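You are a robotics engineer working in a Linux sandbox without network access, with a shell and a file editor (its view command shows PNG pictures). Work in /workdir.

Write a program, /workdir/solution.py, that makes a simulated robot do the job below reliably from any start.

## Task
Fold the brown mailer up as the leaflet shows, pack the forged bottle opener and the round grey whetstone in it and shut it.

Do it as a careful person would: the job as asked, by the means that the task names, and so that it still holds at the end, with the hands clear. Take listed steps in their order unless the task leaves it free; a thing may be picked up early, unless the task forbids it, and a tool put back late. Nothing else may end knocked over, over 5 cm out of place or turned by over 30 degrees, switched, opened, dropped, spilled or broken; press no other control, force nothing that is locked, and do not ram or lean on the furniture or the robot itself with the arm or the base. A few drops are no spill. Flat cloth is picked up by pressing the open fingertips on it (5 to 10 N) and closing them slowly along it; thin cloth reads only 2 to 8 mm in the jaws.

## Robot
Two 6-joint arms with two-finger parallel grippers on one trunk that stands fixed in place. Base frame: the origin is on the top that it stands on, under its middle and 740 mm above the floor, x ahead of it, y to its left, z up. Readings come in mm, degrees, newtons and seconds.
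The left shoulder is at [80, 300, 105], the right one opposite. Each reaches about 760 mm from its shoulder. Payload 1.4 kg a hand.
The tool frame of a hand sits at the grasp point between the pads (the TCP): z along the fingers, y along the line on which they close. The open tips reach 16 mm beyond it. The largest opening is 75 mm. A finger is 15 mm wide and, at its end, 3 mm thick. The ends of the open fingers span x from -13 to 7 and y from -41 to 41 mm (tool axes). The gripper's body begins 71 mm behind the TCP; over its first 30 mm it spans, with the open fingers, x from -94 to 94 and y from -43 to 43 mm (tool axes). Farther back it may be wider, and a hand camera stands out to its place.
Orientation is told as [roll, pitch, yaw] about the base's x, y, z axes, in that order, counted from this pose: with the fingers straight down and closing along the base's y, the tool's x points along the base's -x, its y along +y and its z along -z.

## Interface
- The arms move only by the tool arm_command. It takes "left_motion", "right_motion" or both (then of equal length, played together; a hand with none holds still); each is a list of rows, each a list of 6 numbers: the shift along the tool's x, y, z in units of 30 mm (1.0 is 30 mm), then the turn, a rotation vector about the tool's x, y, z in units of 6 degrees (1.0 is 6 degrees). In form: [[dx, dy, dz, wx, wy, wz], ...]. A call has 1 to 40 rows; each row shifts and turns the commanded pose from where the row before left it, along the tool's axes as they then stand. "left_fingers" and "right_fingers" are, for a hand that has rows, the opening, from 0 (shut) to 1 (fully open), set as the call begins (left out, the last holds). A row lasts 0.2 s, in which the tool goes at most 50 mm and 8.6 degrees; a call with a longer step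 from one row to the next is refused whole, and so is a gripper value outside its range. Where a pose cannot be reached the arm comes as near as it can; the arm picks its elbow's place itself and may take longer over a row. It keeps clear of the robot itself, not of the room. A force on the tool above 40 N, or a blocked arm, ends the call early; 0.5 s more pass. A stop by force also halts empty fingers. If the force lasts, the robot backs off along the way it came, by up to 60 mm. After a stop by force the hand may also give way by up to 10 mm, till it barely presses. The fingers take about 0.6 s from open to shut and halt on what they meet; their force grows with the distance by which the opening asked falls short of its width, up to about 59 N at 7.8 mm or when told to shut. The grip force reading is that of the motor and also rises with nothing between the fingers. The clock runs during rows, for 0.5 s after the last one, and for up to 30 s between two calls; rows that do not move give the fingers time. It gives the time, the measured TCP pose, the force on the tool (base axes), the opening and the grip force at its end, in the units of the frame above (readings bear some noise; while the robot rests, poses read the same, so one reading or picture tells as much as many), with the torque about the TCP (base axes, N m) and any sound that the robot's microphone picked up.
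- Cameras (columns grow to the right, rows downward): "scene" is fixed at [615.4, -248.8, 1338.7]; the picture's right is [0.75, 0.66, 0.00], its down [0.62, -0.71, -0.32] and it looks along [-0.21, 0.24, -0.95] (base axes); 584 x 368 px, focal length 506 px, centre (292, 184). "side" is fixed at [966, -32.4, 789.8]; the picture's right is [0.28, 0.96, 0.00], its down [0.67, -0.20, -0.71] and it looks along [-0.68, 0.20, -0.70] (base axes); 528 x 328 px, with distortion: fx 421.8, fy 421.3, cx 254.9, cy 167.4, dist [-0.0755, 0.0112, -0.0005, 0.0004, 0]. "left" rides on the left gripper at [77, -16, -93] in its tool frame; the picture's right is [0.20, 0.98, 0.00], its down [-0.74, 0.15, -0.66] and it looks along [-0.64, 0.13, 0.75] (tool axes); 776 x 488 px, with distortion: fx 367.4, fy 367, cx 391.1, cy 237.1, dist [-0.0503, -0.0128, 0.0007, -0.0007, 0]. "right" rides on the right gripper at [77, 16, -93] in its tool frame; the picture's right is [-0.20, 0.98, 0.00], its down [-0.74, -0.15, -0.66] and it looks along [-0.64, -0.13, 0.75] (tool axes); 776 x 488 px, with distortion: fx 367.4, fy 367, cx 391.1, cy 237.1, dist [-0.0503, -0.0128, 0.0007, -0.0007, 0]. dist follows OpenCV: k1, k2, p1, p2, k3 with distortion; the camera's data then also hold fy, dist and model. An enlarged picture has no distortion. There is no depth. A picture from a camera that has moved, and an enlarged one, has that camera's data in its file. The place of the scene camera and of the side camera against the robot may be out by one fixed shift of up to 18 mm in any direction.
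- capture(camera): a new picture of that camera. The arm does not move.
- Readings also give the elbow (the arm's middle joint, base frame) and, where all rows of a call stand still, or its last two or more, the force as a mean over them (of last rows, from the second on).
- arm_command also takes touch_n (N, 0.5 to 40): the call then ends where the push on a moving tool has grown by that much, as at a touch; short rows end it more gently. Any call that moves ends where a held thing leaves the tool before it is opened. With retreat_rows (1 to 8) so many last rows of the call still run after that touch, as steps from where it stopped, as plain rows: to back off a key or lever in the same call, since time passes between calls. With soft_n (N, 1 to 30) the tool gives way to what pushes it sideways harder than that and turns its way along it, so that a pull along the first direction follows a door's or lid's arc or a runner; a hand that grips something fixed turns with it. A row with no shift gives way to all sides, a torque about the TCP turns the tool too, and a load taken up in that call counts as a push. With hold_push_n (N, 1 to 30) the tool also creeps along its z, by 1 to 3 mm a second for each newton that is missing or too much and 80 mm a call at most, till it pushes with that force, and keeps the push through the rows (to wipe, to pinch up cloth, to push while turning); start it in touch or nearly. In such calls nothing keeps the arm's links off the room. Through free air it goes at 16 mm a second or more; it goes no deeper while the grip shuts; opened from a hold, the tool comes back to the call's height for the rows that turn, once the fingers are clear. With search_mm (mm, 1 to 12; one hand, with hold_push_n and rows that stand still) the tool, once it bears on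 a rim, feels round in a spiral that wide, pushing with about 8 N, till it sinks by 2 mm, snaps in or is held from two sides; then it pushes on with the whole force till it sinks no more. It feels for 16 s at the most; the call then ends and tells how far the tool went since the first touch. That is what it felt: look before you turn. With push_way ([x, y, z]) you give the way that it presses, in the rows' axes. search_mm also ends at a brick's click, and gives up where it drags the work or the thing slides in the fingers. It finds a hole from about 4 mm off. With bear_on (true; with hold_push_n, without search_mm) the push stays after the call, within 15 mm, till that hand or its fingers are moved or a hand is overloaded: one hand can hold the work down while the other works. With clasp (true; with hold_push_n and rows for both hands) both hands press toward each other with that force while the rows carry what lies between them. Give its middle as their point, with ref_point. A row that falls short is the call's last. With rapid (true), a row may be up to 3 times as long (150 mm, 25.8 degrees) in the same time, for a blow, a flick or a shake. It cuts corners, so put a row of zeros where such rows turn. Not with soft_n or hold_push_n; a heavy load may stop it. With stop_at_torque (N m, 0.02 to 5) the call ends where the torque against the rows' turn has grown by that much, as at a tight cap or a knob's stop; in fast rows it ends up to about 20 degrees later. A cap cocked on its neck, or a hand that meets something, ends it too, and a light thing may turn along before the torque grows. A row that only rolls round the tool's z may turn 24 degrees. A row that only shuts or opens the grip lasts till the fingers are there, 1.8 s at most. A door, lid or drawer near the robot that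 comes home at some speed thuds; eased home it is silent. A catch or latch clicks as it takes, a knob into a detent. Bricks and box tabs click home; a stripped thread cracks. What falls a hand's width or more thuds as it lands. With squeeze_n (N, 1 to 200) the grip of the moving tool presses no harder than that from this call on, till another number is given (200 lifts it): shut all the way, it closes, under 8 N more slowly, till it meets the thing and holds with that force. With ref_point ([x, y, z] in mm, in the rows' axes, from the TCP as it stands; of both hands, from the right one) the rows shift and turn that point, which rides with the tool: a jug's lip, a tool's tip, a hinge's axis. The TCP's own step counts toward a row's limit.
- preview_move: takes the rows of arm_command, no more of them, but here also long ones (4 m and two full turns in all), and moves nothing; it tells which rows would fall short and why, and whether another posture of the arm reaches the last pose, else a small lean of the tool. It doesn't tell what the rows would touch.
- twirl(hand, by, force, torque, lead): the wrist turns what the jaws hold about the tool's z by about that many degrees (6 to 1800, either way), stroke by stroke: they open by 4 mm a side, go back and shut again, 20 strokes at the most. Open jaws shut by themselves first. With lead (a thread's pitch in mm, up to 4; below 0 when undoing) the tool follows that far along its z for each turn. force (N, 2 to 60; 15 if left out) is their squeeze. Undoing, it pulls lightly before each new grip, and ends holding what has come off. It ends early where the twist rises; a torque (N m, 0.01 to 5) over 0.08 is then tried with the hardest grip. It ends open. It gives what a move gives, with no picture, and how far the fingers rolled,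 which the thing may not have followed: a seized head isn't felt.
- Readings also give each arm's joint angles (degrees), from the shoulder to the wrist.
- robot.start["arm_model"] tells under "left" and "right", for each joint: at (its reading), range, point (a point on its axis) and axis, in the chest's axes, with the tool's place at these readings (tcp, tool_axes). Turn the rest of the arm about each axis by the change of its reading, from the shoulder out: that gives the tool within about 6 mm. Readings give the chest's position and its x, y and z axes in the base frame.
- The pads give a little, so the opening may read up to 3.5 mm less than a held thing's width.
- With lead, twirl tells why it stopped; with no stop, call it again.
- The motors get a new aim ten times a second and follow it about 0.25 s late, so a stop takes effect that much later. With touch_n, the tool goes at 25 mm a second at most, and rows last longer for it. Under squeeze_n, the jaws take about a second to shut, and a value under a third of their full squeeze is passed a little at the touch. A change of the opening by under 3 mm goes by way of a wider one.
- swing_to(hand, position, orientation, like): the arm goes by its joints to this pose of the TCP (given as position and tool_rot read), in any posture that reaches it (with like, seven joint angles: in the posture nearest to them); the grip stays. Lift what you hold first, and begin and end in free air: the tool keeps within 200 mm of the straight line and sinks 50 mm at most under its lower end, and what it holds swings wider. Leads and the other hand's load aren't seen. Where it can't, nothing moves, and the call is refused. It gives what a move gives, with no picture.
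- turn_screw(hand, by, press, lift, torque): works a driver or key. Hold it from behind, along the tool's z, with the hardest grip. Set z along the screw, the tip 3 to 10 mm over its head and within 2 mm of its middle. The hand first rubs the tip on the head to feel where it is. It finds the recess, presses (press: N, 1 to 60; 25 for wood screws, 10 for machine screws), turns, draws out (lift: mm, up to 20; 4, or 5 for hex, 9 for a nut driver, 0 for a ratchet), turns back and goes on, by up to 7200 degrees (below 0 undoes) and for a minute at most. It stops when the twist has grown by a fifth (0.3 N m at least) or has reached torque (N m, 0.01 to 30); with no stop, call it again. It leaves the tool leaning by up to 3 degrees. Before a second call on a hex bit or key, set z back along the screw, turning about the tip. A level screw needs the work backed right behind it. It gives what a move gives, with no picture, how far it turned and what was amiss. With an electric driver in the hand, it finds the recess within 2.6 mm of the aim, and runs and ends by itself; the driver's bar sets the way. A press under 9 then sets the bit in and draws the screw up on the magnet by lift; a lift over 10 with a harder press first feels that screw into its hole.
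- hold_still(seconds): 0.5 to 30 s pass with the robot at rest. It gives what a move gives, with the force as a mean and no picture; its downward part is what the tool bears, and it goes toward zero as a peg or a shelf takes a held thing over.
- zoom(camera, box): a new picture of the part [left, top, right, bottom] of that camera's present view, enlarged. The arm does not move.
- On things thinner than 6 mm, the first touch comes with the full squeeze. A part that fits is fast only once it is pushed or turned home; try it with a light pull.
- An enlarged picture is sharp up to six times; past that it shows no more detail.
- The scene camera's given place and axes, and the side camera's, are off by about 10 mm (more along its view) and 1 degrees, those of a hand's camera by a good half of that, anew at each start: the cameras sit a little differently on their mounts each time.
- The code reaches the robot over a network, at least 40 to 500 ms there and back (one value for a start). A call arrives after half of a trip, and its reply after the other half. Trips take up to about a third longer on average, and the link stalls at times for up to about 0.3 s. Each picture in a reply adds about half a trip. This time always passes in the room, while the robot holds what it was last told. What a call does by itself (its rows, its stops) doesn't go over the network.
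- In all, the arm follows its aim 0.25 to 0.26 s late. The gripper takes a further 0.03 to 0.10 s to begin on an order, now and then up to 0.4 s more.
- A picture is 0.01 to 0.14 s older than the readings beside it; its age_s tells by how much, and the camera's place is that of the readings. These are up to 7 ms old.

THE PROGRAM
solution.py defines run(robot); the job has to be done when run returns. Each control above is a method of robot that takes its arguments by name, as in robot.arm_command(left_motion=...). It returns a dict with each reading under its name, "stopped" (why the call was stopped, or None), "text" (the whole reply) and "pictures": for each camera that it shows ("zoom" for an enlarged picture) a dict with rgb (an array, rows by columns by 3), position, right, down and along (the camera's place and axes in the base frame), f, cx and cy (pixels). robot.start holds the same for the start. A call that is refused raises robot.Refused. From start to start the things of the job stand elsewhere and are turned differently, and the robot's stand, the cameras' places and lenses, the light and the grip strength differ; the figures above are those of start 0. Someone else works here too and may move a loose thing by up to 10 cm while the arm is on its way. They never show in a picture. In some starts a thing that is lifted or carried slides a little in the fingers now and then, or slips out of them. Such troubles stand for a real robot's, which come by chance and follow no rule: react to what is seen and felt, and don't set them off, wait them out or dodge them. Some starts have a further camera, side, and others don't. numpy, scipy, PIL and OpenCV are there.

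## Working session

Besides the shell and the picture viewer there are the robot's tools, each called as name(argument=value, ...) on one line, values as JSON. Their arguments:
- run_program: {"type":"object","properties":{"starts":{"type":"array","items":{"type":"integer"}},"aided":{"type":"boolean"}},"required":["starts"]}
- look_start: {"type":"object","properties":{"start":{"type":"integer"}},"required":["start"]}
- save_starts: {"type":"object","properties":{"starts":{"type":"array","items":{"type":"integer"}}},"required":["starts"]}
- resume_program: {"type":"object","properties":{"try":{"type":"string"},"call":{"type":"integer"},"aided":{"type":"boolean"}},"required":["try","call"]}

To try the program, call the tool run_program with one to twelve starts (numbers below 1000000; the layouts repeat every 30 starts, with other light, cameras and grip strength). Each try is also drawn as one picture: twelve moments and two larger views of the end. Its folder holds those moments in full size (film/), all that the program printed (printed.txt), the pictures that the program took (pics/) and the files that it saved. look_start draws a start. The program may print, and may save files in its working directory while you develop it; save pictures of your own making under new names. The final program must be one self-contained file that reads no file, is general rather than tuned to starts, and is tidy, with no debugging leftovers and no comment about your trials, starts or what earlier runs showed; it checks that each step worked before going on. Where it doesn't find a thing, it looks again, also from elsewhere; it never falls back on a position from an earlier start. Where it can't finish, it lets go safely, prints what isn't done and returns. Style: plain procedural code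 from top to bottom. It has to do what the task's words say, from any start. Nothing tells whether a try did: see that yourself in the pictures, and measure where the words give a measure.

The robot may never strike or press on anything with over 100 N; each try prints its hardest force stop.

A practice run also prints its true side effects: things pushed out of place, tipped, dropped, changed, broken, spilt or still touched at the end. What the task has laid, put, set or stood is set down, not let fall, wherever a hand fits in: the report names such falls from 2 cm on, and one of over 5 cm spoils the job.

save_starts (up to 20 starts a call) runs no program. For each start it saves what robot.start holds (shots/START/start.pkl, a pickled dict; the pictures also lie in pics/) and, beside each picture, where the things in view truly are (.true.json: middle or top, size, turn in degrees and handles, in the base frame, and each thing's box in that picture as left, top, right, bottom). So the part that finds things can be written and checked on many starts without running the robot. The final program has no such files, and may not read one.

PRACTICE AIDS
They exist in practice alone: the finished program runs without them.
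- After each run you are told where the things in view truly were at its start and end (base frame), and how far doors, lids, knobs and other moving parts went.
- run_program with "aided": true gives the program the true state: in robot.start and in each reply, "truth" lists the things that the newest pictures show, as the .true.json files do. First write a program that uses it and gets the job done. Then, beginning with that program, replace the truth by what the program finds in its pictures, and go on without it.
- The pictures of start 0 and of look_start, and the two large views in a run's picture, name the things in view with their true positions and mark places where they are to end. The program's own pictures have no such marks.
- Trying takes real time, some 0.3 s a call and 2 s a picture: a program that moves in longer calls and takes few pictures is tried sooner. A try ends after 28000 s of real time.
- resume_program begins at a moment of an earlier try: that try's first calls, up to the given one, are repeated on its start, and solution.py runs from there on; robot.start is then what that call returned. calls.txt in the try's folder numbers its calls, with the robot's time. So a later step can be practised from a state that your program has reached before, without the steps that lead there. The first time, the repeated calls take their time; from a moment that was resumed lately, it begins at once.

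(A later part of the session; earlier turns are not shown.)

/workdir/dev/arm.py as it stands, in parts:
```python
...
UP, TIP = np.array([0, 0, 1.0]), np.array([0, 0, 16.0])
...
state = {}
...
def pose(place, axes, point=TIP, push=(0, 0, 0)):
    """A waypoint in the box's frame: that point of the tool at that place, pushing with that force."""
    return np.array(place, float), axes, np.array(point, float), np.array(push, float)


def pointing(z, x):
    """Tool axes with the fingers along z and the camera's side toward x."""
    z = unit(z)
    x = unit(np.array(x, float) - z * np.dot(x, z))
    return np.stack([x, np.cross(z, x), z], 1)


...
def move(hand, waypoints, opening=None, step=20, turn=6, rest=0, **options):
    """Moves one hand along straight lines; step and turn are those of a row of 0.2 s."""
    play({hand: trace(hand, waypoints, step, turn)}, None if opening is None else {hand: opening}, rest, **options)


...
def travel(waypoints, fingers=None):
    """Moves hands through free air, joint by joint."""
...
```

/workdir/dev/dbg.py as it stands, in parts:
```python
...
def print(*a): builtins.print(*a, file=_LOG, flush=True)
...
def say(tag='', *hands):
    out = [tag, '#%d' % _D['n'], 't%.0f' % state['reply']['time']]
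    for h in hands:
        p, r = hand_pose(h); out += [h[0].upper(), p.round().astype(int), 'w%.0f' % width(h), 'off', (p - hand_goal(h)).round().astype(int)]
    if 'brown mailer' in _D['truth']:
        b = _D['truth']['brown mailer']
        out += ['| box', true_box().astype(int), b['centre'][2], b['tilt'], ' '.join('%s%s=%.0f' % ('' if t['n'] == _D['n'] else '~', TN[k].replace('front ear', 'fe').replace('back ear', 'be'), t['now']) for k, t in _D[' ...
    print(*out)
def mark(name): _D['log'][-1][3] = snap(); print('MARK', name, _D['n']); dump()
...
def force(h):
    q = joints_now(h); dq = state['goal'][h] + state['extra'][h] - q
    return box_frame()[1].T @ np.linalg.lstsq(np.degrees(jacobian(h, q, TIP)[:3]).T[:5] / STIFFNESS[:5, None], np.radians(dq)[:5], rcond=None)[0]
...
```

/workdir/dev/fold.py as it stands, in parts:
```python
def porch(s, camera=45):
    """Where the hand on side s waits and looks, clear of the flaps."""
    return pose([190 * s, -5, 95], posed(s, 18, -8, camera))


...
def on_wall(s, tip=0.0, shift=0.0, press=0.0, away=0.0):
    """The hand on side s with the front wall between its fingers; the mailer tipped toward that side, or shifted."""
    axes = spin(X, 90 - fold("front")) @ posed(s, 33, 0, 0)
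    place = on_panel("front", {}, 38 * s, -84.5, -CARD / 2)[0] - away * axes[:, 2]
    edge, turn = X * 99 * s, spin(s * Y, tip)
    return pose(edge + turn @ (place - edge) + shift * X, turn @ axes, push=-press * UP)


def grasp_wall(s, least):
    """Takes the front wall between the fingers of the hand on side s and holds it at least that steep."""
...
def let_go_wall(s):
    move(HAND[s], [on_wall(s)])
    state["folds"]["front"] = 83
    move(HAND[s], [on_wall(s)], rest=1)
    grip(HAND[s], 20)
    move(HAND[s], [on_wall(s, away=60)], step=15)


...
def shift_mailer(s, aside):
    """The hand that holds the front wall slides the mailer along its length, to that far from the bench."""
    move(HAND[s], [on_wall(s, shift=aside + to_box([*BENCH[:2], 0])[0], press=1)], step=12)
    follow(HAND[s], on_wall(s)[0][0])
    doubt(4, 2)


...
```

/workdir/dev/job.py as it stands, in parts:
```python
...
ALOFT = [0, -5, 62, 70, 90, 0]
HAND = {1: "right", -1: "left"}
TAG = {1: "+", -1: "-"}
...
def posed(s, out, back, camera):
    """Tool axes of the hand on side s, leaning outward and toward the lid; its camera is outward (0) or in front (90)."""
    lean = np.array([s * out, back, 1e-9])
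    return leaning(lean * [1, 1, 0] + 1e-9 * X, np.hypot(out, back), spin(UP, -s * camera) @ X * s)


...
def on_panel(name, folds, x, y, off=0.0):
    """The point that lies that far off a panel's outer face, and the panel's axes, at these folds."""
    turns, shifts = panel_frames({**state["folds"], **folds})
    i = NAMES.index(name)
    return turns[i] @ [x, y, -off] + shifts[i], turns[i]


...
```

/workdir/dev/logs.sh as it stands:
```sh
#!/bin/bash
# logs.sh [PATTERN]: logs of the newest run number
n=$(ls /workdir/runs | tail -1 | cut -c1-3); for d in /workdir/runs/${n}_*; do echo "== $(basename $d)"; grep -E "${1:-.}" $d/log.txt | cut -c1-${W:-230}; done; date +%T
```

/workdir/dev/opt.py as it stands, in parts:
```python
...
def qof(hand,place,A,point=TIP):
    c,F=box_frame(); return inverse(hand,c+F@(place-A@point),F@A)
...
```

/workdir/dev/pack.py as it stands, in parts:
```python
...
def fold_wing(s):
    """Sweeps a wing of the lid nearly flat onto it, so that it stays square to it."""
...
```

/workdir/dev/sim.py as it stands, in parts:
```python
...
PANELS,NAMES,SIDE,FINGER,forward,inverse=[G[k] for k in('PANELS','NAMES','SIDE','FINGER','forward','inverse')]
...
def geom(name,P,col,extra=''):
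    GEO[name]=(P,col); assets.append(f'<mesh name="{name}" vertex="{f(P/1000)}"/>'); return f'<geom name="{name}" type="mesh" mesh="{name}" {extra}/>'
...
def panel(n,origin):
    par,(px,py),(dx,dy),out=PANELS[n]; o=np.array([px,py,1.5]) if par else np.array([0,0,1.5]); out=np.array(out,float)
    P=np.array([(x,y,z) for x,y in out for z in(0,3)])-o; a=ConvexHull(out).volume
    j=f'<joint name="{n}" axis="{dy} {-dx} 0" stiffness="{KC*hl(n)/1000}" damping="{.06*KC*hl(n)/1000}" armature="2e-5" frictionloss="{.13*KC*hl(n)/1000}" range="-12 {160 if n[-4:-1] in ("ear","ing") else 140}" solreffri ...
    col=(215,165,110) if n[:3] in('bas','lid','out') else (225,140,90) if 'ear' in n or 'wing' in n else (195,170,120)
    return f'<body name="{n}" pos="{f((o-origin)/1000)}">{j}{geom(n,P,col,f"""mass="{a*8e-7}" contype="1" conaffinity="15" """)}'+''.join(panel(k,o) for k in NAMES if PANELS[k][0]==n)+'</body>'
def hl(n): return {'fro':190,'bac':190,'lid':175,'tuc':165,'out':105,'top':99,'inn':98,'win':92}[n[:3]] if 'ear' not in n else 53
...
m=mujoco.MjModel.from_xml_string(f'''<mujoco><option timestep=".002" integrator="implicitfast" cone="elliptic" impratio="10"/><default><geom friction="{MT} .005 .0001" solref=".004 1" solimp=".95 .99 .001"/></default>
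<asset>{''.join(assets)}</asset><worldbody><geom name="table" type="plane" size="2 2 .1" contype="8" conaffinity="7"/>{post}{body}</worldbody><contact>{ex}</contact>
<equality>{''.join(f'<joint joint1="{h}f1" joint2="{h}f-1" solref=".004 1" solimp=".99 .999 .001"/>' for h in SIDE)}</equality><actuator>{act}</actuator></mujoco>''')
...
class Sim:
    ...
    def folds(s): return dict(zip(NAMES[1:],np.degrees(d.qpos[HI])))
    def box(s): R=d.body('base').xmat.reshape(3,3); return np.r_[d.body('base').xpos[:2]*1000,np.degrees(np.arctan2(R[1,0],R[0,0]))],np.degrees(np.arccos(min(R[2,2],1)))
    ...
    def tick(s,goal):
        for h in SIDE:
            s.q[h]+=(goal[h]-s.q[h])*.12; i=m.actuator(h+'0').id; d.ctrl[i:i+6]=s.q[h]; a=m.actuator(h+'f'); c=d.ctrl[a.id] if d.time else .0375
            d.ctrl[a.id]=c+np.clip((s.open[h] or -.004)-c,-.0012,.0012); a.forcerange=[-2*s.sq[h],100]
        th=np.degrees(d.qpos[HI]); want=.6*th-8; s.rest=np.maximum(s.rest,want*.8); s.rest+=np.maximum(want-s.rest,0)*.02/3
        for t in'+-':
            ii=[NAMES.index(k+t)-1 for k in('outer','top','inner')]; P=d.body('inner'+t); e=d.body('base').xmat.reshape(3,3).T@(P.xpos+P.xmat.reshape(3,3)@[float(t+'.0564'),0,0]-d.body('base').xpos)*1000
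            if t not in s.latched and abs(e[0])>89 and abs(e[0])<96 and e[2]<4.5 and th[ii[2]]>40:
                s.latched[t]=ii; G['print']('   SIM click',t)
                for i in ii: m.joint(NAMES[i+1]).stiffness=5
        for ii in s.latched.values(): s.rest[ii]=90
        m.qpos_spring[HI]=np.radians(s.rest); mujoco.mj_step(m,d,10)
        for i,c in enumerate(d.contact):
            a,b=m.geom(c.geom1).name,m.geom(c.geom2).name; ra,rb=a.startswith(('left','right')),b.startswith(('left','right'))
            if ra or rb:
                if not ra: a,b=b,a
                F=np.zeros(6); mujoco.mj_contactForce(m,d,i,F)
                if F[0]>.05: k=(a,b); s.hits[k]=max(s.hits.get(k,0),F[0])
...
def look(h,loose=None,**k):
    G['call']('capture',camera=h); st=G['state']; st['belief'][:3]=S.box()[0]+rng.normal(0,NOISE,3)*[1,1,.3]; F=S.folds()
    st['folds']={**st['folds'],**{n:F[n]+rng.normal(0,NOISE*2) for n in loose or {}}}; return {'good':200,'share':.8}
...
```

```bash
cd /workdir; cat > dev/e25.py <<'EOF'
def trial():
    if 'SIM' in globals():
        state['belief'][:3]=SIM.box()[0]; state['folds']=SIM.folds(); travel({HAND[s]:[porch(s)] for s in HAND})
    s=-1; place=np.array([95.*s,-22,62]); axes=posed(s,43,-16,90); h=HAND[s]
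    move(h,[pose(place+50*UP,axes),pose(place+22*UP,axes)],0); say('a',h)
    look(h)
    for z in (8,4,2,0,-1):
        move(h,[pose(place+z*UP,axes)]); say('z%d'%z,h)
    for f in (2,4,6,8,10):
        move(h,[pose(place-UP,axes,push=-f*UP)]); say('f%d'%f,h); print(force(h), SIM.hits)
EOF
python3 dev/build.py e25; ALL=1 python3 dev/sim.py 238 -30 -91 front=89 back=89 front_ear=89 back_ear=89 outer=90 top=90 inner=90 | cut -c1-300 | sed -E 's/ ~?(outer|top|inner|fe|be|front).?=[-0-9]+//g'
```

```text
   SIM click +
   SIM click -
a #2 t6 L [-95 -22  84] w0 off [0 0 0] | box [236 -29 -90] 1 0 back=85
z8 #4 t7 L [-95 -22  70] w0 off [0 0 0] | box [236 -29 -90] 1 0 back=84
z4 #5 t9 L [-95 -22  66] w0 off [0 0 0] | box [235 -29 -90] 1 0 back=84
   SIM HIT {'left finger1 0/top-': 1.1}
z2 #6 t10 L [-95 -22  65] w0 off [0 0 1] | box [235 -30 -91] 1 0 back=83
   SIM HIT {'left finger1 0/top-': 1.3}
z0 #7 t11 L [-93 -20  65] w0 off [2 2 3] | box [236 -31 -91] 1 0 back=83
   SIM HIT {'left finger1 0/top-': 1.5}
z-1 #8 t12 L [-93 -19  65] w0 off [2 3 4] | box [235 -32 -92] 1 0 back=83
   SIM HIT {'left finger1 0/top-': 4.5}
f2 #9 t13 L [-93 -19  65] w0 off [2 3 4] | box [233 -33 -94] 1 0 back=82 lid=-3
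[-0.1 -0.4 -2.5] {('left finger1 0', 'top-'): np.float64(4.469782854730666)}
   SIM HIT {'left finger1 0/top-': 6.9}
f4 #10 t14 L [-93 -17  65] w0 off [2 5 4] | box [230 -33 -97] 1 0 back=82 lid=-4
[-0.6 -0.8 -3.9] {('left finger1 0', 'top-'): np.float64(6.8903851597689085)}
   SIM HIT {'left finger1 0/top-': 9.0}
f6 #11 t15 L [-93 -15  65] w0 off [2 7 4] | box [ 225  -34 -101] 1 0 back=82 lid=-5
[-1.1 -1.2 -5.4] {('left finger1 0', 'top-'): np.float64(8.987670511527726)}
   SIM HIT {'left finger1 0/top-': 11.2}
f8 #12 t16 L [-93 -12  65] w0 off [ 2 10  4] | box [ 220  -34 -106] 1 0 back=82 lid=-5
[-1.6 -1.7 -6.8] {('left finger1 0', 'top-'): np.float64(11.171770025720638)}
   SIM HIT {'left finger1 0/top-': 13.7}
f10 #13 t17 L [-93 -10  65] w0 off [ 2 12  4] | box [ 214  -34 -111] 1 0 back=82 lid=-5
[-2.1 -2.1 -8.2] {('left finger1 0', 'top-'): np.float64(13.691065399256106)}
 sim 17 s, real 3 s
```

```bash
cd /workdir; python3 - <<'EOF'
s=open('dev/sim.py').read()
s=s.replace("""        for ii in s.latched.values(): s.rest[ii]=90
""","""        if len(s.latched)==2:
            s.latched['tray']=[i for i,n in enumerate(NAMES[1:]) if n[:3] not in('lid','tuc','win')]
            for i in s.latched['tray']: j=m.joint(NAMES[i+1]); j.stiffness=20; j.damping=.3; j.armature=2e-3; m.geom(NAMES[i+1]).contype=16
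            m.geom('base').contype=16
        for ii in s.latched.values(): s.rest[ii]=90
""")
s=s.replace('''{160 if n[-4:-1] in ("ear","ing") else 140}''','''{175 if n[-4:-1] in ("ear","ing") or n=="tuck" else 140}''')
open('dev/sim.py','w').write(s)
EOF
cat > dev/lid.sh <<'EOF'
#!/bin/bash
# lid.sh EXPERIMENT [x y yaw] [folds]: replica from a finished tray
e=$1; shift; cd /workdir; python3 dev/build.py $e; python3 dev/sim.py ${1:-238} ${2:-0} ${3:--90} front=90 back=90 front_ear=90 back_ear=90 outer=90 top=90 inner=90 "${@:4}" | sed -E 's/ ~?(outer|top|inner|fe|be|front|back).?=[-0-9]+//g' | grep -v "SIM click" | cut -c1-220
EOF
chmod +x dev/lid.sh; dev/lid.sh e25 | grep "^f"; dev/lid.sh e26 238 -30 -91
```

```text
f2 #9 t13 L [-93 -19  65] w0 off [2 3 4] | box [232  -3 -93] 1 0 lid=-2
f4 #10 t14 L [-93 -17  65] w0 off [2 5 4] | box [228  -4 -97] 1 0 lid=-3
f6 #11 t15 L [-93 -14  65] w0 off [2 8 4] | box [ 224   -4 -101] 1 0 lid=-3
f8 #12 t16 L [-93 -12  65] w0 off [ 2 10  4] | box [ 217   -5 -107] 1 0 lid=-4
f10 #13 t17 L [-93  -9  65] w0 off [ 2 13  4] | box [ 215   -4 -110] 1 0 lid=-2
behind #6 t11 R [118 131 129] w0 off [0 0 0] | box [ 220  -36 -110] 1 0 ~lid=-4
   SIM SELF 1 right stalk/right link1
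120 #7 t17 R [ 71  21 126] w0 off [-1  1  3] | box [ 200  -33 -126] 1 0 lid=23 wing+=8
   SIM HIT {'right rail/tuck': 2.7}
swept 135 #8 t18 R [ 63  30 127] w0 off [-1  2  4] | box [ 204  -34 -124] 2 0 lid=29 wing+=7
   SIM HIT {'right rail/tuck': 7.1}
swept 150 #9 t19 R [ 59  41 127] w0 off [2 3 4] | box [ 223  -35 -119] 3 1 lid=41 tuck=-2
   SIM HIT {'right rail/tuck': 6.6}
swept 160 #10 t20 R [ 57  48 126] w0 off [4 3 3] | box [ 234  -34 -115] 4 1 lid=47 tuck=-3 wing+=-2 wing-=-2
   SIM HIT {'right rail/tuck': 7.7}
swept 170 #11 t21 R [ 57  56 124] w0 off [6 5 2] | box [ 243  -31 -112] 3 1 lid=50 tuck=-2 wing+=-3 wing-=-3
   SIM HIT {'right rail/tuck': 4.3}
swept 180 #12 t23 R [ 55  62 123] w0 off [5 5 2] | box [ 247  -24 -109] 1 0 lid=48 wing+=-3 wing-=-3
dwelt #13 t33 R [ 53  62 123] w0 off [4 4 2] | box [ 249  -20 -106] 3 2 lid=47 tuck=3 wing+=-4 wing-=-4
   SIM SELF -21 right stalk/right link1
   SIM HIT {'right rail/tuck': 1.4}
   SIM SELF -17 right stalk/right link1
wing #16 t39 R [212 -32  95] w0 off [0 0 0] | box [ 244  -21 -108] 10 10 ~lid=32 ~tuck=2 ~wing+=4 ~wing-=-3
   SIM SELF 11 right cam/right link1
MARK wing+ 17
Traceback (most recent call last):
  File "solution", line 1281, in run
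  File "solution", line 1269, in trial
  File "solution", line 1199, in fold_wing
  File "solution", line 467, in move
  File "solution", line 408, in trace
Stuck: the left arm cannot reach its way

 sim 49 s, real 4 s
```

```bash
cd /workdir; python3 - <<'EOF'
s=open('dev/sim.py').read()
s=s.replace("""    return f'<body name="{n}" pos="{f((o-origin)/1000)}">{j}""","""    if not par: j+='<geom name="sole" type="box" size=".0983 .054 .0016" mass="1e-4" contype="0" conaffinity="8"/>'
    return f'<body name="{n}" pos="{f((o-origin)/1000)}">{j}""")
s=s.replace("""m.geom(NAMES[i+1]).contype=16
            m.geom('base').contype=16""","""m.geom(NAMES[i+1]).contype=0; m.geom(NAMES[i+1]).conaffinity=7
            m.geom('base').contype=0; m.geom('base').conaffinity=7""")
open('dev/sim.py','w').write(s)
EOF
dev/lid.sh e25 | grep "^f"; dev/lid.sh e26 238 -30 -91
```

```text
f2 #9 t13 L [-93 -20  65] w0 off [2 2 4] | box [238  -1 -90] 2 0
f4 #10 t14 L [-93 -20  65] w0 off [2 2 4] | box [238  -1 -90] 2 0
f6 #11 t15 L [-93 -20  65] w0 off [2 2 4] | box [238  -1 -90] 2 0
f8 #12 t16 L [-93 -20  65] w0 off [2 2 4] | box [238  -1 -90] 2 0
f10 #13 t17 L [-93 -21  65] w0 off [2 1 4] | box [238  -1 -90] 2 0
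behind #6 t11 R [161  65 129] w0 off [0 0 0] | box [238 -31 -90] 2 0
120 #7 t16 R [ 76  22 121] w0 off [ 4  2 -1] | box [242 -29 -88] 2 0 lid=5 wing+=112
swept 135 #8 t17 R [ 69  32 124] w0 off [5 4 0] | box [246 -27 -86] 2 1 lid=3 wing+=119
swept 150 #9 t19 R [ 64  42 123] w0 off [7 5 0] | box [251 -24 -83] 2 0 lid=2 wing+=121
swept 160 #10 t20 R [ 60  50 125] w0 off [7 5 2] | box [253 -22 -81] 2 0 wing+=122
swept 170 #11 t21 R [ 57  57 127] w0 off [7 6 5] | box [255 -21 -80] 2 0 lid=-4 wing+=122
swept 180 #12 t22 R [ 56  65 129] w0 off [7 7 8] | box [255 -21 -80] 2 0 lid=-10 wing+=121
dwelt #13 t32 R [ 55  64 127] w0 off [6 7 6] | box [260 -10 -76] 3 1 lid=-4 wing+=101 wing-=-4
   SIM HIT {'left rail/wing-': 3.6}
   SIM HIT {'left rail/wing-': 2.3}
wing #16 t38 R [204 -42  95] w0 off [0 0 0] | box [248 -13 -83] 10 5 ~lid=4 ~wing+=69 ~wing-=-6
   SIM HIT {'left rail/wing-': 2.3}
MARK wing+ 17
behind #22 t49 L [-161   66  129] w0 off [0 0 0] | box [246  -6 -84] 2 0 ~lid=2 ~wing+=66 ~wing-=-3
120 #23 t54 L [-77  23 121] w0 off [-5  2 -2] | box [250  -8 -86] 2 0 lid=4 wing+=65 wing-=111
swept 135 #24 t56 L [-69  33 123] w0 off [-6  5  0] | box [253 -10 -88] 2 0 lid=2 wing+=65 wing-=119
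swept 150 #25 t57 L [-63  43 124] w0 off [-7  5  0] | box [258 -12 -91] 2 0 wing+=65 wing-=123
swept 160 #26 t58 L [-60  50 126] w0 off [-7  6  3] | box [260 -13 -92] 2 0 lid=-3 wing+=65 wing-=125
swept 170 #27 t59 L [-57  58 127] w0 off [-7  7  5] | box [261 -14 -93] 2 0 lid=-7 wing+=65 wing-=126
swept 180 #28 t60 L [-56  65 128] w0 off [-6  7  7] | box [262 -14 -93] 2 0 lid=-12 wing+=65 wing-=126
dwelt #29 t70 L [-56  65 126] w0 off [-7  8  5] | box [266 -19 -96] 2 0 lid=-10 wing+=69 wing-=114
wing #32 t76 L [-203  -41   95] w0 off [0 0 0] | box [258 -22 -91] 2 0 ~lid=-7 ~wing+=71 ~wing-=72
MARK wing- 33
 sim 80 s, real 5 s
```

```bash
cd /workdir; cat > tmp/o1.py <<'EOF'
exec(open('/workdir/dev/opt.py').read())
T={n:90. for n in NAMES[1:]}; T.update({'lid':0,'tuck':0,'wing+':0,'wing-':0,'front':89,'back':87})
for box in ([238,0,-90],[238,-30,-90]):
  state['belief']=np.r_[box,np.zeros(12)]
  print(box)
  for at in ([62,50,125],[105,40,125],[150,62,125]):
    for out in (60,70,80):
        row=[]
        for b in (-25,-15,-5):
            A=pointing([-np.sin(np.radians(out)),-np.sin(np.radians(b)),-np.cos(np.radians(out))],[np.cos(np.radians(out)),0,np.sin(np.radians(out))])
            q,room=qof('right',np.array(at,float),A); m=M(np.array(ALOFT,float),q)
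            row.append('%3.0f %3.0f %s'%(room,m[0],q.round().astype(int)))
        print(at,out,' | '.join(row))
EOF
time python3 tmp/o1.py
```

```text
[238, 0, -90]
[62, 50, 125] 60 -57  71 [  32  -35  165   -8   62 -175] | -47  74 [ 23 -27 158   0  47 165] | -17  78 [ 16 -15 147  15  36 135]
[62, 50, 125] 70 -57  43 [ 26 -24 172 -35  53 175] | -43  67 [ 19 -18 165 -25  39 161] | -20  88 [ 14 -10 155  -7  28 138]
[62, 50, 125] 80 -58  23 [ 24   1 177 -75  48 176] | -50  47 [ 18   1 171 -65  34 168] | -36  84 [ 14   2 163 -46  21 154]
[105, 40, 125] 60 -58  55 [ 18 -46 166   7  50 176] | -33  37 [ 10 -33 158  16  38 151] |   2  48 [  5 -16 146  32  32 116]
[105, 40, 125] 70 -49  32 [ 12 -36 174 -18  40 167] | -28  48 [  6 -25 165  -6  28 146] |   3  67 [  3 -11 151  18  21 115]
[105, 40, 125] 80 -52   4 [ 10  -9 181 -65  34 170] | -40  38 [  5  -9 173 -48  22 158] | -11  76 [  3  -5 160 -12  13 129]
[150, 62, 125] 60 -37  31 [ -2 -36 160  18  36 155] |  -8  27 [ -6 -21 149  33  31 126] |  26  60 [ -7  -4 136  52  30  92]
[150, 62, 125] 70 -28  44 [ -6 -27 166  -2  26 146] |   2  51 [ -9 -13 153  22  20 116] |  18  77 [ -9   3 137  50  20  82]
[150, 62, 125] 80 -37  36 [ -7 -11 174 -43  19 155] |  -6  76 [ -9  -6 159  -4  11 124] |   9  94 [ -9  13 137  53  11  68]
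[238, -30, -90]
[62, 50, 125] 60 -60  66 [ 21 -40 165   0  53 178] | -37  53 [ 13 -29 158  10  41 155] |  -4  62 [  8 -14 145  26  33 122]
[62, 50, 125] 70 -52  39 [ 16 -30 173 -26  43 170] | -33  59 [ 10 -21 164 -14  31 151] |  -5  80 [  6 -10 151   9  23 123]
[62, 50, 125] 80 -54  15 [ 14  -4 179 -70  38 172] | -44  45 [  9  -4 172 -55  25 162] | -21  86 [  6  -2 160 -26  15 139]
[105, 40, 125] 60 -45  31 [  5 -47 164  18  40 163] | -17  17 [ -1 -30 155  30  32 135] |  19  40 [ -4 -12 142  47  30  99]
[105, 40, 125] 70 -36  31 [ -1 -38 171  -4  29 154] |  -9  39 [ -5 -22 160  14  22 127] |  18  58 [ -6  -5 145  41  20  91]
[105, 40, 125] 80 -44  10 [ -2 -16 180 -49  23 162] | -20  53 [ -5 -13 168 -20  14 138] |   8  77 [ -6   3 147  35  10  86]
[150, 62, 125] 60 -19  12 [-13 -30 155  32  30 137] |  10  20 [-15 -14 144  48  29 108] |  25  63 [-15   1 131  63  31  78]
[150, 62, 125] 70  -5  32 [-17 -20 159  20  20 123] |  17  47 [-17  -4 145  45  19  91] |  21  78 [-16  10 132  67  23  62]
[150, 62, 125] 80 -10  59 [-17 -12 165  -6  11 128] |   8  73 [-17   6 145  45  10  77] |  11  93 [-16  22 130  77  15  41]
real	0m0.753s
user	0m0.845s
sys	0m0.070s
```

```bash
cd /workdir; cat > dev/e26.py <<'EOF'
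def trial():
    if 'SIM' in globals():
        state['belief'][:3]=SIM.box()[0]; state['folds']=SIM.folds(); travel({HAND[s]:[porch(s)] for s in HAND})
    for s in (1,-1):
        grasp_wall(-s, 88)
        shift_mailer(-s, 0)
        move(HAND[-s], [on_wall(-s, press=12)])
        fold_wing(s)
        let_go_wall(-s)
        move(HAND[-s], [porch(-s)], step=25, turn=8)
        mark("wing"+TAG[s])
EOF
dev/lid.sh e26 238 -30 -91;  python3 dev/build.py e26 051_start26:247
```

```text
holding #6 t12 L [-37 -52  33] w3 off [1 0 0] | box [238 -30 -90] 2 0
behind #10 t17 R [162  67 129] w0 off [0 0 0] | box [238   3 -91] 2 0
120 #11 t22 R [ 75  22 123] w0 off [3 2 0] | box [238   4 -90] 2 0 wing+=116
swept 135 #12 t23 R [ 69  33 125] w0 off [5 5 1] | box [239   5 -90] 2 0 lid=-5 wing+=127
swept 150 #13 t25 R [ 65  44 126] w0 off [8 6 2] | box [239   5 -90] 2 0 lid=-11 wing+=136
swept 160 #14 t26 R [ 60  50 125] w0 off [7 5 2] | box [239   6 -90] 2 0 lid=-12 wing+=144
swept 170 #15 t27 R [ 57  55 124] w0 off [6 4 2] | box [239   6 -89] 2 0 lid=-12 wing+=154
swept 180 #16 t28 R [ 53  60 123] w0 off [4 3 2] | box [241   7 -89] 2 0 lid=-12 wing+=159
dwelt #17 t38 R [ 52  60 123] w0 off [3 3 2] | box [243   9 -88] 2 0 lid=-12 wing+=155
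wing #20 t44 R [195 -13  95] w0 off [0 0 0] | box [241   8 -89] 2 0 ~lid=-2 ~wing+=91
MARK wing+ 25
holding #30 t63 R [ 38 -53  33] w3 off [ 0  0 -1] | box [234  12 -89] 2 0 wing+=87
behind #34 t68 L [-162   67  129] w0 off [0 0 0] | box [234   4 -89] 2 0 ~wing+=87
120 #35 t73 L [-75  22 123] w0 off [-3  2  0] | box [234   3 -89] 2 0 wing+=86 wing-=118
swept 135 #36 t75 L [-69  33 125] w0 off [-5  5  1] | box [235   2 -89] 2 0 lid=-5 wing+=86 wing-=129
swept 150 #37 t76 L [-64  44 126] w0 off [-8  6  2] | box [235   1 -90] 2 0 lid=-11 wing+=86 wing-=136
swept 160 #38 t77 L [-60  49 125] w0 off [-7  5  2] | box [236   0 -90] 2 0 lid=-12 wing+=86 wing-=143
swept 170 #39 t78 L [-56  55 124] w0 off [-6  4  2] | box [237   0 -90] 2 0 lid=-12 wing+=86 wing-=150
swept 180 #40 t79 L [-53  60 123] w0 off [-4  3  2] | box [239  -1 -91] 2 0 lid=-12 wing+=86 wing-=156
dwelt #41 t89 L [-52  61 123] w0 off [-3  3  2] | box [243  -4 -91] 2 0 lid=-12 wing+=86 wing-=150
wing #44 t95 L [-198  -17   95] w0 off [0 0 0] | box [241  -4 -90] 2 1 ~lid=-1 ~wing+=86 ~wing-=89
MARK wing- 49
 sim 105 s, real 10 s
051_start26 call 247 capture
```

resume_program(try="051_start26", call=247, aided=true)

```text
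start 26: the program ran to its end; ended at 518 s after 48 calls; force stops 0; side effects: none; picture: runs/052_start26/film.png
truly, at the start (base frame, mm): brown mailer middle [181.0, 28.0, 2.0], turned 66.0 degrees; forged bottle opener middle [218.0, -428.0, 9.0], turned -115.0 degrees; brown mailer inside top [177.0, 30.0, 3.0], turned 66.0 degrees; round grey whetstone middle [204.0, 360.0, 9.0], turned 132.0 degrees; brown mailer right inner wall middle [260.0, 204.0, 2.0], turned to 0.0 degrees (shut 90.0, open 0.0); brown mailer right wall top middle [247.0, 175.0, 2.0], turned to 0.0 degrees (shut 90.0, open 0.0); brown mailer right front ear middle [302.0, 103.0, 2.0], turned to -0.0 degrees (shut 90.0, open 0.0); brown mailer right outer wall middle [233.0, 145.0, 2.0], turned to -0.0 degrees (shut 90.0, open 0.0); brown mailer right back ear middle [155.0, 169.0, 2.0], turned to 0.0 degrees (shut 90.0, open 0.0); brown mailer front wall middle [255.0, -5.0, 2.0], turned to -0.0 degrees (shut 90.0, open 0.0); brown mailer right lid wing middle [77.0, 194.0, 2.0], turned to 0.0 degrees (shut 90.0, open 0.0); brown mailer left front ear middle [206.0, -112.0, 2.0], turned to -0.0 degrees (shut 90.0, open 0.0); brown mailer left inner wall middle [101.0, -148.0, 2.0], turned to 0.0 degrees (shut 90.0, open 0.0); brown mailer back wall middle [106.0, 62.0, 2.0], turned to -0.0 degrees (shut 90.0, open 0.0); brown mailer left wall top middle [115.0, -118.0, 2.0], turned to 0.0 degrees (shut 90.0, open 0.0); brown mailer left outer wall middle [128.0, -89.0, 2.0], turned to -0.0 degrees (shut 90.0, open 0.0)
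truly, at the end (base frame, mm): brown mailer middle [217.0, -2.0, 2.0], turned -89.0 degrees; forged bottle opener middle [218.0, -428.0, 9.0], turned -115.0 degrees; brown mailer inside top [221.0, -2.0, 3.0], turned -89.0 degrees; round grey whetstone middle [204.0, 360.0, 9.0], turned 132.0 degrees; brown mailer right lid wing middle [273.0, -107.0, 112.0], turned to 27.9 degrees (shut 90.0, open 0.0); brown mailer right wall top middle [219.0, -97.0, 60.0], turned to 92.8 degrees (shut 90.0, open 0.0); brown mailer left wall top middle [215.0, 93.0, 61.0], turned to 79.5 degrees (shut 90.0, open 0.0); brown mailer right outer wall middle [219.0, -100.0, 31.0], turned to 89.5 degrees (shut 90.0, open 0.0); brown mailer left lid wing middle [258.0, 82.0, 113.0], turned to 100.7 degrees (shut 90.0, open 0.0); brown mailer right inner wall middle [219.0, -93.0, 31.0], turned to 86.5 degrees (shut 90.0, open 0.0); brown mailer right back ear middle [251.0, -96.0, 32.0], turned to 89.4 degrees (shut 90.0, open 0.0); brown mailer right front ear middle [190.0, -97.0, 29.0], turned to 89.5 degrees (shut 90.0, open 0.0); brown mailer left outer wall middle [215.0, 97.0, 31.0], turned to 89.6 degrees (shut 90.0, open 0.0); brown mailer left inner wall middle [215.0, 90.0, 33.0], turned to 99.8 degrees (shut 90.0, open 0.0); brown mailer left back ear middle [248.0, 94.0, 32.0], turned to 89.4 degrees (shut 90.0, open 0.0); brown mailer lid middle [281.0, -1.0, 111.0], turned to -0.5 degrees (shut 90.0, open 0.0)
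truly, parts that move: brown mailer right inner wall turns from 90 (shut) to 0 (open) degrees: 0 at the start, 0 to 117.1 on the way, 86.5 at the end; brown mailer right wall top turns from 90 (shut) to 0 (open) degrees: 0 at the start, 0 to 99.1 on the way, 92.8 at the end; brown mailer right front ear turns from 90 (shut) to 0 (open) degrees: -0 at the start, -0 to 90.1 on the way, 89.5 at the end; brown mailer right outer wall turns from 90 (shut) to 0 (open) degrees: -0 at the start, -0 to 90.4 on the way, 89.5 at the end; brown mailer right back ear turns from 90 (shut) to 0 (open) degrees: 0 at the start, 0 to 99.2 on the way, 89.4 at the end; brown mailer front wall turns from 90 (shut) to 0 (open) degrees: -0 at the start, -0 to 92.4 on the way, 91 at the end; brown mailer right lid wing turns from 90 (shut) to 0 (open) degrees: 0 at the start, 0 to 51.2 on the way, 27.9 at the end; brown mailer left front ear turns from 90 (shut) to 0 (open) degrees: -0 at the start, -0 to 90.1 on the way, 89.5 at the end
```

```bash
cd /workdir; cat > dev/ll.sh <<'EOF'
#!/bin/bash
# lid-phase logs without the tray's folds
W=400 /workdir/dev/logs.sh "$@" | sed -E 's/ ~?(outer|top|inner|fe|be|front|back).?=[-0-9]+( |$)/ /g; s/ ~?(outer|top|inner|fe|be|front|back).?=[-0-9]+( |$)/ /g; s/ ~[a-z]+[-+]?=[-0-9]+//g; s/ +/ /g' | cut -c1-200
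EOF
chmod +x dev/ll.sh; dev/ll.sh
```

```text
== 052_start26
 look left 249 good 385 0.73 chg [-0.8 0.2 -0.4 -5.6 1.3 -1.9] box [228.6 -36.1 -90.9] dq [ 0.3 -0. 0.5 0.8 0.2 1.1] front=90(0)
holding #252 t435 L [-41 -53 31] w2 off [-3 -1 -2] | box [235 -36 -91] 2.0 0 top+=93 outer+=90 back=86
 look right 256 good 492 0.72 chg [-0.4 0.8 -0.6 2.2 6.1 -3.6] box [227. 8.8 -90.8] dq [-0.6 1.3 -0.4 2.2 -0.6 -0.3] back=86(1) lid=-0(1) wing+=2(1)
behind #256 t439 R [166 80 123] w0 off [ 2 -2 -1] | box [234 6 -91] 2.0 0 top+=93 back=86
120 #257 t445 R [ 89 45 131] w0 off [17 16 6] | box [232 13 -90] 2.0 0 top+=93 outer+=90 wing+=37 back=91 lid=9
swept 135 #258 t446 R [ 86 56 135] w0 off [23 19 10] | box [234 17 -88] 2.0 0 top+=93 outer+=90 wing+=37 back=91 lid=6
swept 150 #259 t447 R [ 83 66 139] w0 off [26 19 15] | box [235 19 -87] 2.0 0 top+=93 outer+=90 wing+=38 back=91 lid=3
swept 160 #260 t448 R [ 81 73 143] w0 off [28 19 19] | box [235 19 -87] 2.0 0 top+=93 wing+=41 back=91 lid=-1
swept 170 #261 t448 R [ 77 81 146] w0 off [27 21 24] | box [235 19 -87] 2.0 0 top+=93 wing+=47 back=87 lid=-2
swept 180 #262 t449 R [ 75 88 147] w0 off [26 22 27] | box [235 20 -87] 2.0 0 top+=93 wing+=51 back=84 lid=-2
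dwelt #263 t460 R [ 74 89 147] w0 off [25 22 27] | box [235 20 -87] 2.0 0 top+=93 wing+=51 back=84 lid=-2
 look right 266 good 363 0.46 chg [-0.1 0.2 -2.5 13.3 -5.3 2.5] box [226.9 11.6 -90.9] dq [-2.2 -0.8 0.6 3.3 -0.5 0.6] lid=-2(2) wing+=85(5)
wing #266 t465 R [203 -10 95] w0 off [ 1 -1 -1] | box [232 18 -89] 2.0 0 top+=93 outer+=90 wing+=28 back=91 lid=1
MARK wing+ 271
 look right 273 good 378 0.59 chg [-0.1 0. 0.4 -4.6 -0.6 1.3] box [227.4 9. -90.9] dq [-2. -0.4 0.1 3.4 -0.6 0.4] front=91(1)
holding #276 t480 R [ 42 -54 30] w2 off [ 4 -2 -3] | box [226 10 -90] 2.0 0 top+=93 outer+=90 wing+=28 back=91
 look left 280 good 244 0.46 chg [-1.4 0.3 -1. 2.1 21.9 -0.6] box [217.6 1.3 -89.2] dq [-0.4 0.1 0.1 0.6 0.3 1.5] back=87(1) lid=2(1) wing-=1(1)
behind #280 t484 L [-161 93 127] w0 off [-1 -1 -1] | box [225 1 -89] 2.0 0 top+=93 outer+=90 wing+=28 back=91
120 #281 t490 L [-78 29 124] w0 off [-5 3 0] | box [224 1 -89] 2.0 0 top+=93 outer+=90 lid=1 wing-=122
swept 135 #282 t491 L [-70 38 125] w0 off [-6 4 0] | box [224 0 -89] 2.0 0 top+=93 outer+=90 lid=-1 wing-=141
swept 150 #283 t492 L [-61 46 123] w0 off [-5 3 -1] | box [224 0 -89] 2.0 0 top+=93 outer+=90 lid=-3 wing-=158
swept 160 #284 t493 L [-59 53 122] w0 off [-6 3 -1] | box [224 0 -89] 2.0 0 top+=93 outer+=90 lid=-5 wing-=163
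swept 170 #285 t493 L [-58 61 121] w0 off [-8 4 -1] | box [224 0 -89] 2.0 0 top+=93 outer+=90 lid=-5 wing-=162
swept 180 #286 t494 L [-57 67 120] w0 off [-8 4 -1] | box [224 0 -89] 2.0 0 top+=93 outer+=90 lid=-5 wing-=170
dwelt #287 t505 L [-56 67 120] w0 off [-7 4 -1] | box [225 0 -89] 2.0 0 top+=93 outer+=90 lid=-5 wing-=168
 look left 290 good 432 0.57 chg [ 0.6 -0.2 -1.1 -3. -3.7 -0. ] box [218. -0.2 -89.4] dq [-0.2 -1. 0.7 0.8 0.2 0.5] lid=-2(1) wing-=86(3)
wing #290 t510 L [-194 -8 95] w0 off [-2 1 0] | box [225 0 -89] 2.0 0 top+=93 outer+=90 back=84 wing-=101
MARK wing- 295
22:04:01
```

```bash
cd /workdir; ls runs/052_start26/film; python3 - <<'EOF'
import cv2,numpy as np,glob
d='runs/052_start26/'
A=[cv2.imread(d+'fit_256.jpg'),cv2.imread(d+'fit_280.jpg')]
F=[cv2.resize(cv2.imread(f),(776,488)) for f in sorted(glob.glob(d+'film/*'))[1:3]]
cv2.imwrite('tmp/s.png',np.vstack([np.hstack(A),np.hstack(F)]))
EOF
```

```text
00_297s.png
01_314s.png
02_331s.png
03_348s.png
04_368s.png
05_390s.png
06_411s.png
07_433s.png
08_460s.png
09_484s.png
10_510s.png
11_518s.png
```

View /workdir/tmp/s.png

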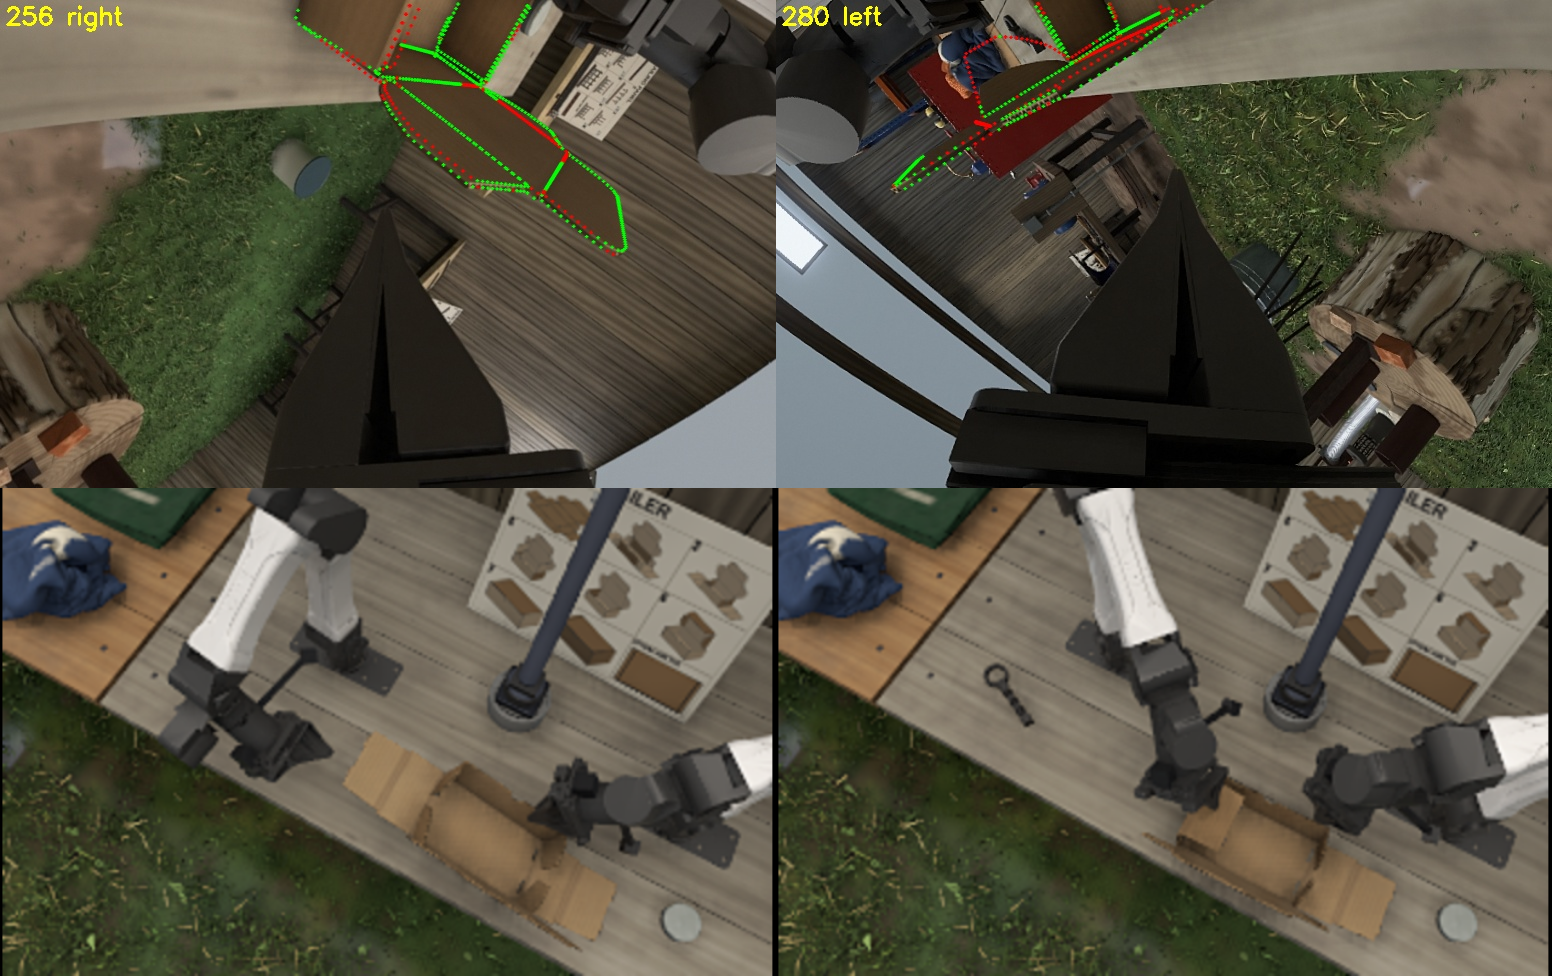

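```bash
cd /workdir; cat > tmp/o1.py <<'EOF'
exec(open('/workdir/dev/opt.py').read())
T={n:90. for n in NAMES[1:]}; T.update({'lid':0,'tuck':0,'wing+':0,'wing-':0,'front':89,'back':89})
state['belief']=np.r_[238,0,-90,np.zeros(12)]
for cam in (1,-1):
  print('camera',cam,'psi',list(range(0,91,15)))
  for lid,t in ((0,0),(10,15),(15,35),(20,55),(20,80),(20,105),(20,125),(45,110),(60,110)):
    state['folds']={}; p,R=on_panel('tuck',{**T,'lid':lid,'tuck':t},62,240,-1.5); row=[]
    for psi in range(0,91,15):
        z=R@[-np.sin(np.radians(psi)),-np.cos(np.radians(psi)),0]; x=cam*R@[np.cos(np.radians(psi)),-np.sin(np.radians(psi)),0]
        q,room=qof('right',p,pointing(z,x)); m=M(np.array(ALOFT,float),q)[0]
        row.append('%4.0f/%3.0f'%(room,m) if room>-10 else '       .')
    print('%3d %3d'%(lid,t),p.round(),' '.join(row))
EOF
time python3 tmp/o1.py
```

```text
camera 1 psi [0, 15, 30, 45, 60, 75, 90]
  0   0 [ 62.  56. 189.]        .    1/176   15/184   27/179   35/163   21/156   11/140
 10  15 [ 62.  27. 185.]    9/144   24/161   37/156   49/144   42/141   31/149   15/101
 15  35 [ 62.   9. 177.]   23/ 69   43/ 73   43/ 95   32/122   24/111   16/ 84    9/ 64
 20  55 [ 62.  -5. 164.]   14/ 10   19/ -1   20/ 58   10/ 64    5/ 32    2/ 21    0/ 28
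 20  80 [ 62.  -6. 153.]        .        .        .        .        .        .   -5/  6
 20 105 [ 62.  -2. 142.]        .        .        .        .        .        .   -9/  4
 20 125 [ 62.   5. 135.]        .        .        .        .        .        .        .
 45 110 [ 62. -29. 110.]        .        .        .        .        .        .        .
 60 110 [ 62. -39.  87.]        .        .        .        .        .        .        .
camera -1 psi [0, 15, 30, 45, 60, 75, 90]
  0   0 [ 62.  56. 189.]        .   -5/162   -0/143    3/116    1/101        .        .
 10  15 [ 62.  27. 185.]        .        .   -5/ 91    1/ 82    3/ 92   -5/116        .
 15  35 [ 62.   9. 177.]        .        .   -4/ 62    5/ 78    9/ 92    6/ 87        .
 20  55 [ 62.  -5. 164.]        .        .    8/ 46    4/ 27    2/ 34    5/ 53   12/ 82
 20  80 [ 62.  -6. 153.]        .        .        .        .   -8/ -4    1/ 37   13/ 64
 20 105 [ 62.  -2. 142.]        .        .        .        .        .        .   13/ 63
 20 125 [ 62.   5. 135.]        .        .        .        .        .        .   12/ 84
 45 110 [ 62. -29. 110.]        .        .        .        .        .        .    2/ 40
 60 110 [ 62. -39.  87.]        .        .        .        .        .        .   -4/ 14
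real	0m1.151s
user	0m0.856s
sys	0m0.200s
```

```bash
cd /workdir; cat > tmp/o1.py <<'EOF'
exec(open('/workdir/dev/opt.py').read())
T={n:90. for n in NAMES[1:]}; T.update({'lid':0,'tuck':0,'wing+':0,'wing-':0,'front':89,'back':89})
for bx,by in ((238,0),(238,50)):
 state['belief']=np.r_[bx,by,-90,np.zeros(12)]
 oq=qof('left',np.array([-38,-53,33.]),posed(-1,33,0,0))[0]
 for X0 in (20,-30):
  print('box',bx,by,'x',X0,'psi',list(range(0,91,15)))
  for lid,t in ((0,0),(10,35),(10,65),(10,80),(10,95),(10,110)):
    state['folds']={}; p,R=on_panel('tuck',{**T,'lid':lid,'tuck':t},X0,232,-1.5); row=[]
    for psi in range(0,91,15):
        z=R@[-np.sin(np.radians(psi)),-np.cos(np.radians(psi)),0]; x=R@[np.cos(np.radians(psi)),-np.sin(np.radians(psi)),0]
        q,room=qof('right',p,pointing(z,x)); m=M(oq,q)[0]
        row.append('%4.0f/%3.0f'%(room,m) if room>-10 else '       .')
    print('%3d %3d'%(lid,t),p.round(),' '.join(row))
EOF
time python3 tmp/o1.py
```

```text
box 238 0 x 20 psi [0, 15, 30, 45, 60, 75, 90]
  0   0 [ 20.  56. 181.]        .    2/ 11   18/ 13   35/ 15   40/ 19   28/ 23   21/ 26
 10  35 [ 20.  25. 174.]   21/  1   42/  7   52/ 11   40/ 19   30/ 20   21/ 21   14/ 22
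 10  65 [ 20.  20. 166.]   14/ -2   23/  7   26/ -4   16/ 15   10/ 16    7/ 17    7/ 19
 10  80 [ 20.  19. 161.]    1/ -4   15/-14   14/ -7    6/ 15    1/ 17    0/ 18    4/ 20
 10  95 [ 20.  19. 157.]        .        .        .        .        .   -3/ 17    3/ 21
 10 110 [ 20.  21. 152.]        .        .        .        .        .        .   -1/ 24
box 238 0 x -30 psi [0, 15, 30, 45, 60, 75, 90]
  0   0 [-30.  56. 181.]        .   -3/ 14   19/ 11   39/ 11   46/  4   36/ -3   30/ -3
 10  35 [-30.  25. 174.]   16/  8   40/ -1   60/  1   46/ -3   35/  5   26/ 11   19/ 15
 10  65 [-30.  20. 166.]   14/ -3   22/ -5   35/ 13   24/ 12   17/ -1   13/  4   13/ -0
 10  80 [-30.  19. 161.]    1/ -0   15/ -6   23/-10   16/ 10   10/  3    8/  2   11/ -1
 10  95 [-30.  19. 157.]        .        .        .        .        .   -0/ -3   10/ -5
 10 110 [-30.  21. 152.]        .        .        .        .        .        .   -1/ -1
box 238 50 x 20 psi [0, 15, 30, 45, 60, 75, 90]
  0   0 [ 20.  56. 181.]        .   -3/ 11   19/ 13   39/ 16   46/ 19   36/ 23   30/ 26
 10  35 [ 20.  25. 174.]   16/ -1   40/  5   60/ 15   46/ 19   35/ 20   26/ 21   19/ 22
 10  65 [ 20.  20. 166.]   14/ -3   22/  8   35/ -4   24/ 15   17/ 16   13/ 17   13/ 19
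 10  80 [ 20.  19. 161.]    1/ -5   15/ -6   23/-10   16/ 15   10/ 17    8/ 18   11/ 20
 10  95 [ 20.  19. 157.]        .        .        .        .        .   -0/ 19   10/ 21
 10 110 [ 20.  21. 152.]        .        .        .        .        .        .   -1/ 24
box 238 50 x -30 psi [0, 15, 30, 45, 60, 75, 90]
  0   0 [-30.  56. 181.]        .        .   17/  4   41/ 11   51/  4   42/ -3   38/ -3
 10  35 [-30.  25. 174.]    8/  8   37/ -2   60/ -2   55/ -3   42/  5   32/ 11   26/ 15
 10  65 [-30.  20. 166.]   14/ -3   22/ -2   36/ -2   34/ 12   25/ -1   21/  4   21/ -0
 10  80 [-30.  19. 161.]    0/ -0   15/ 10   26/ -1   22/  3   20/  3   17/  2   19/ -1
 10  95 [-30.  19. 157.]        .        .        .  -10/  3   -5/ -0    3/ -3   13/ -5
 10 110 [-30.  21. 152.]        .        .        .        .        .        .   -1/ -1
real	0m0.976s
user	0m0.887s
sys	0m0.071s
```

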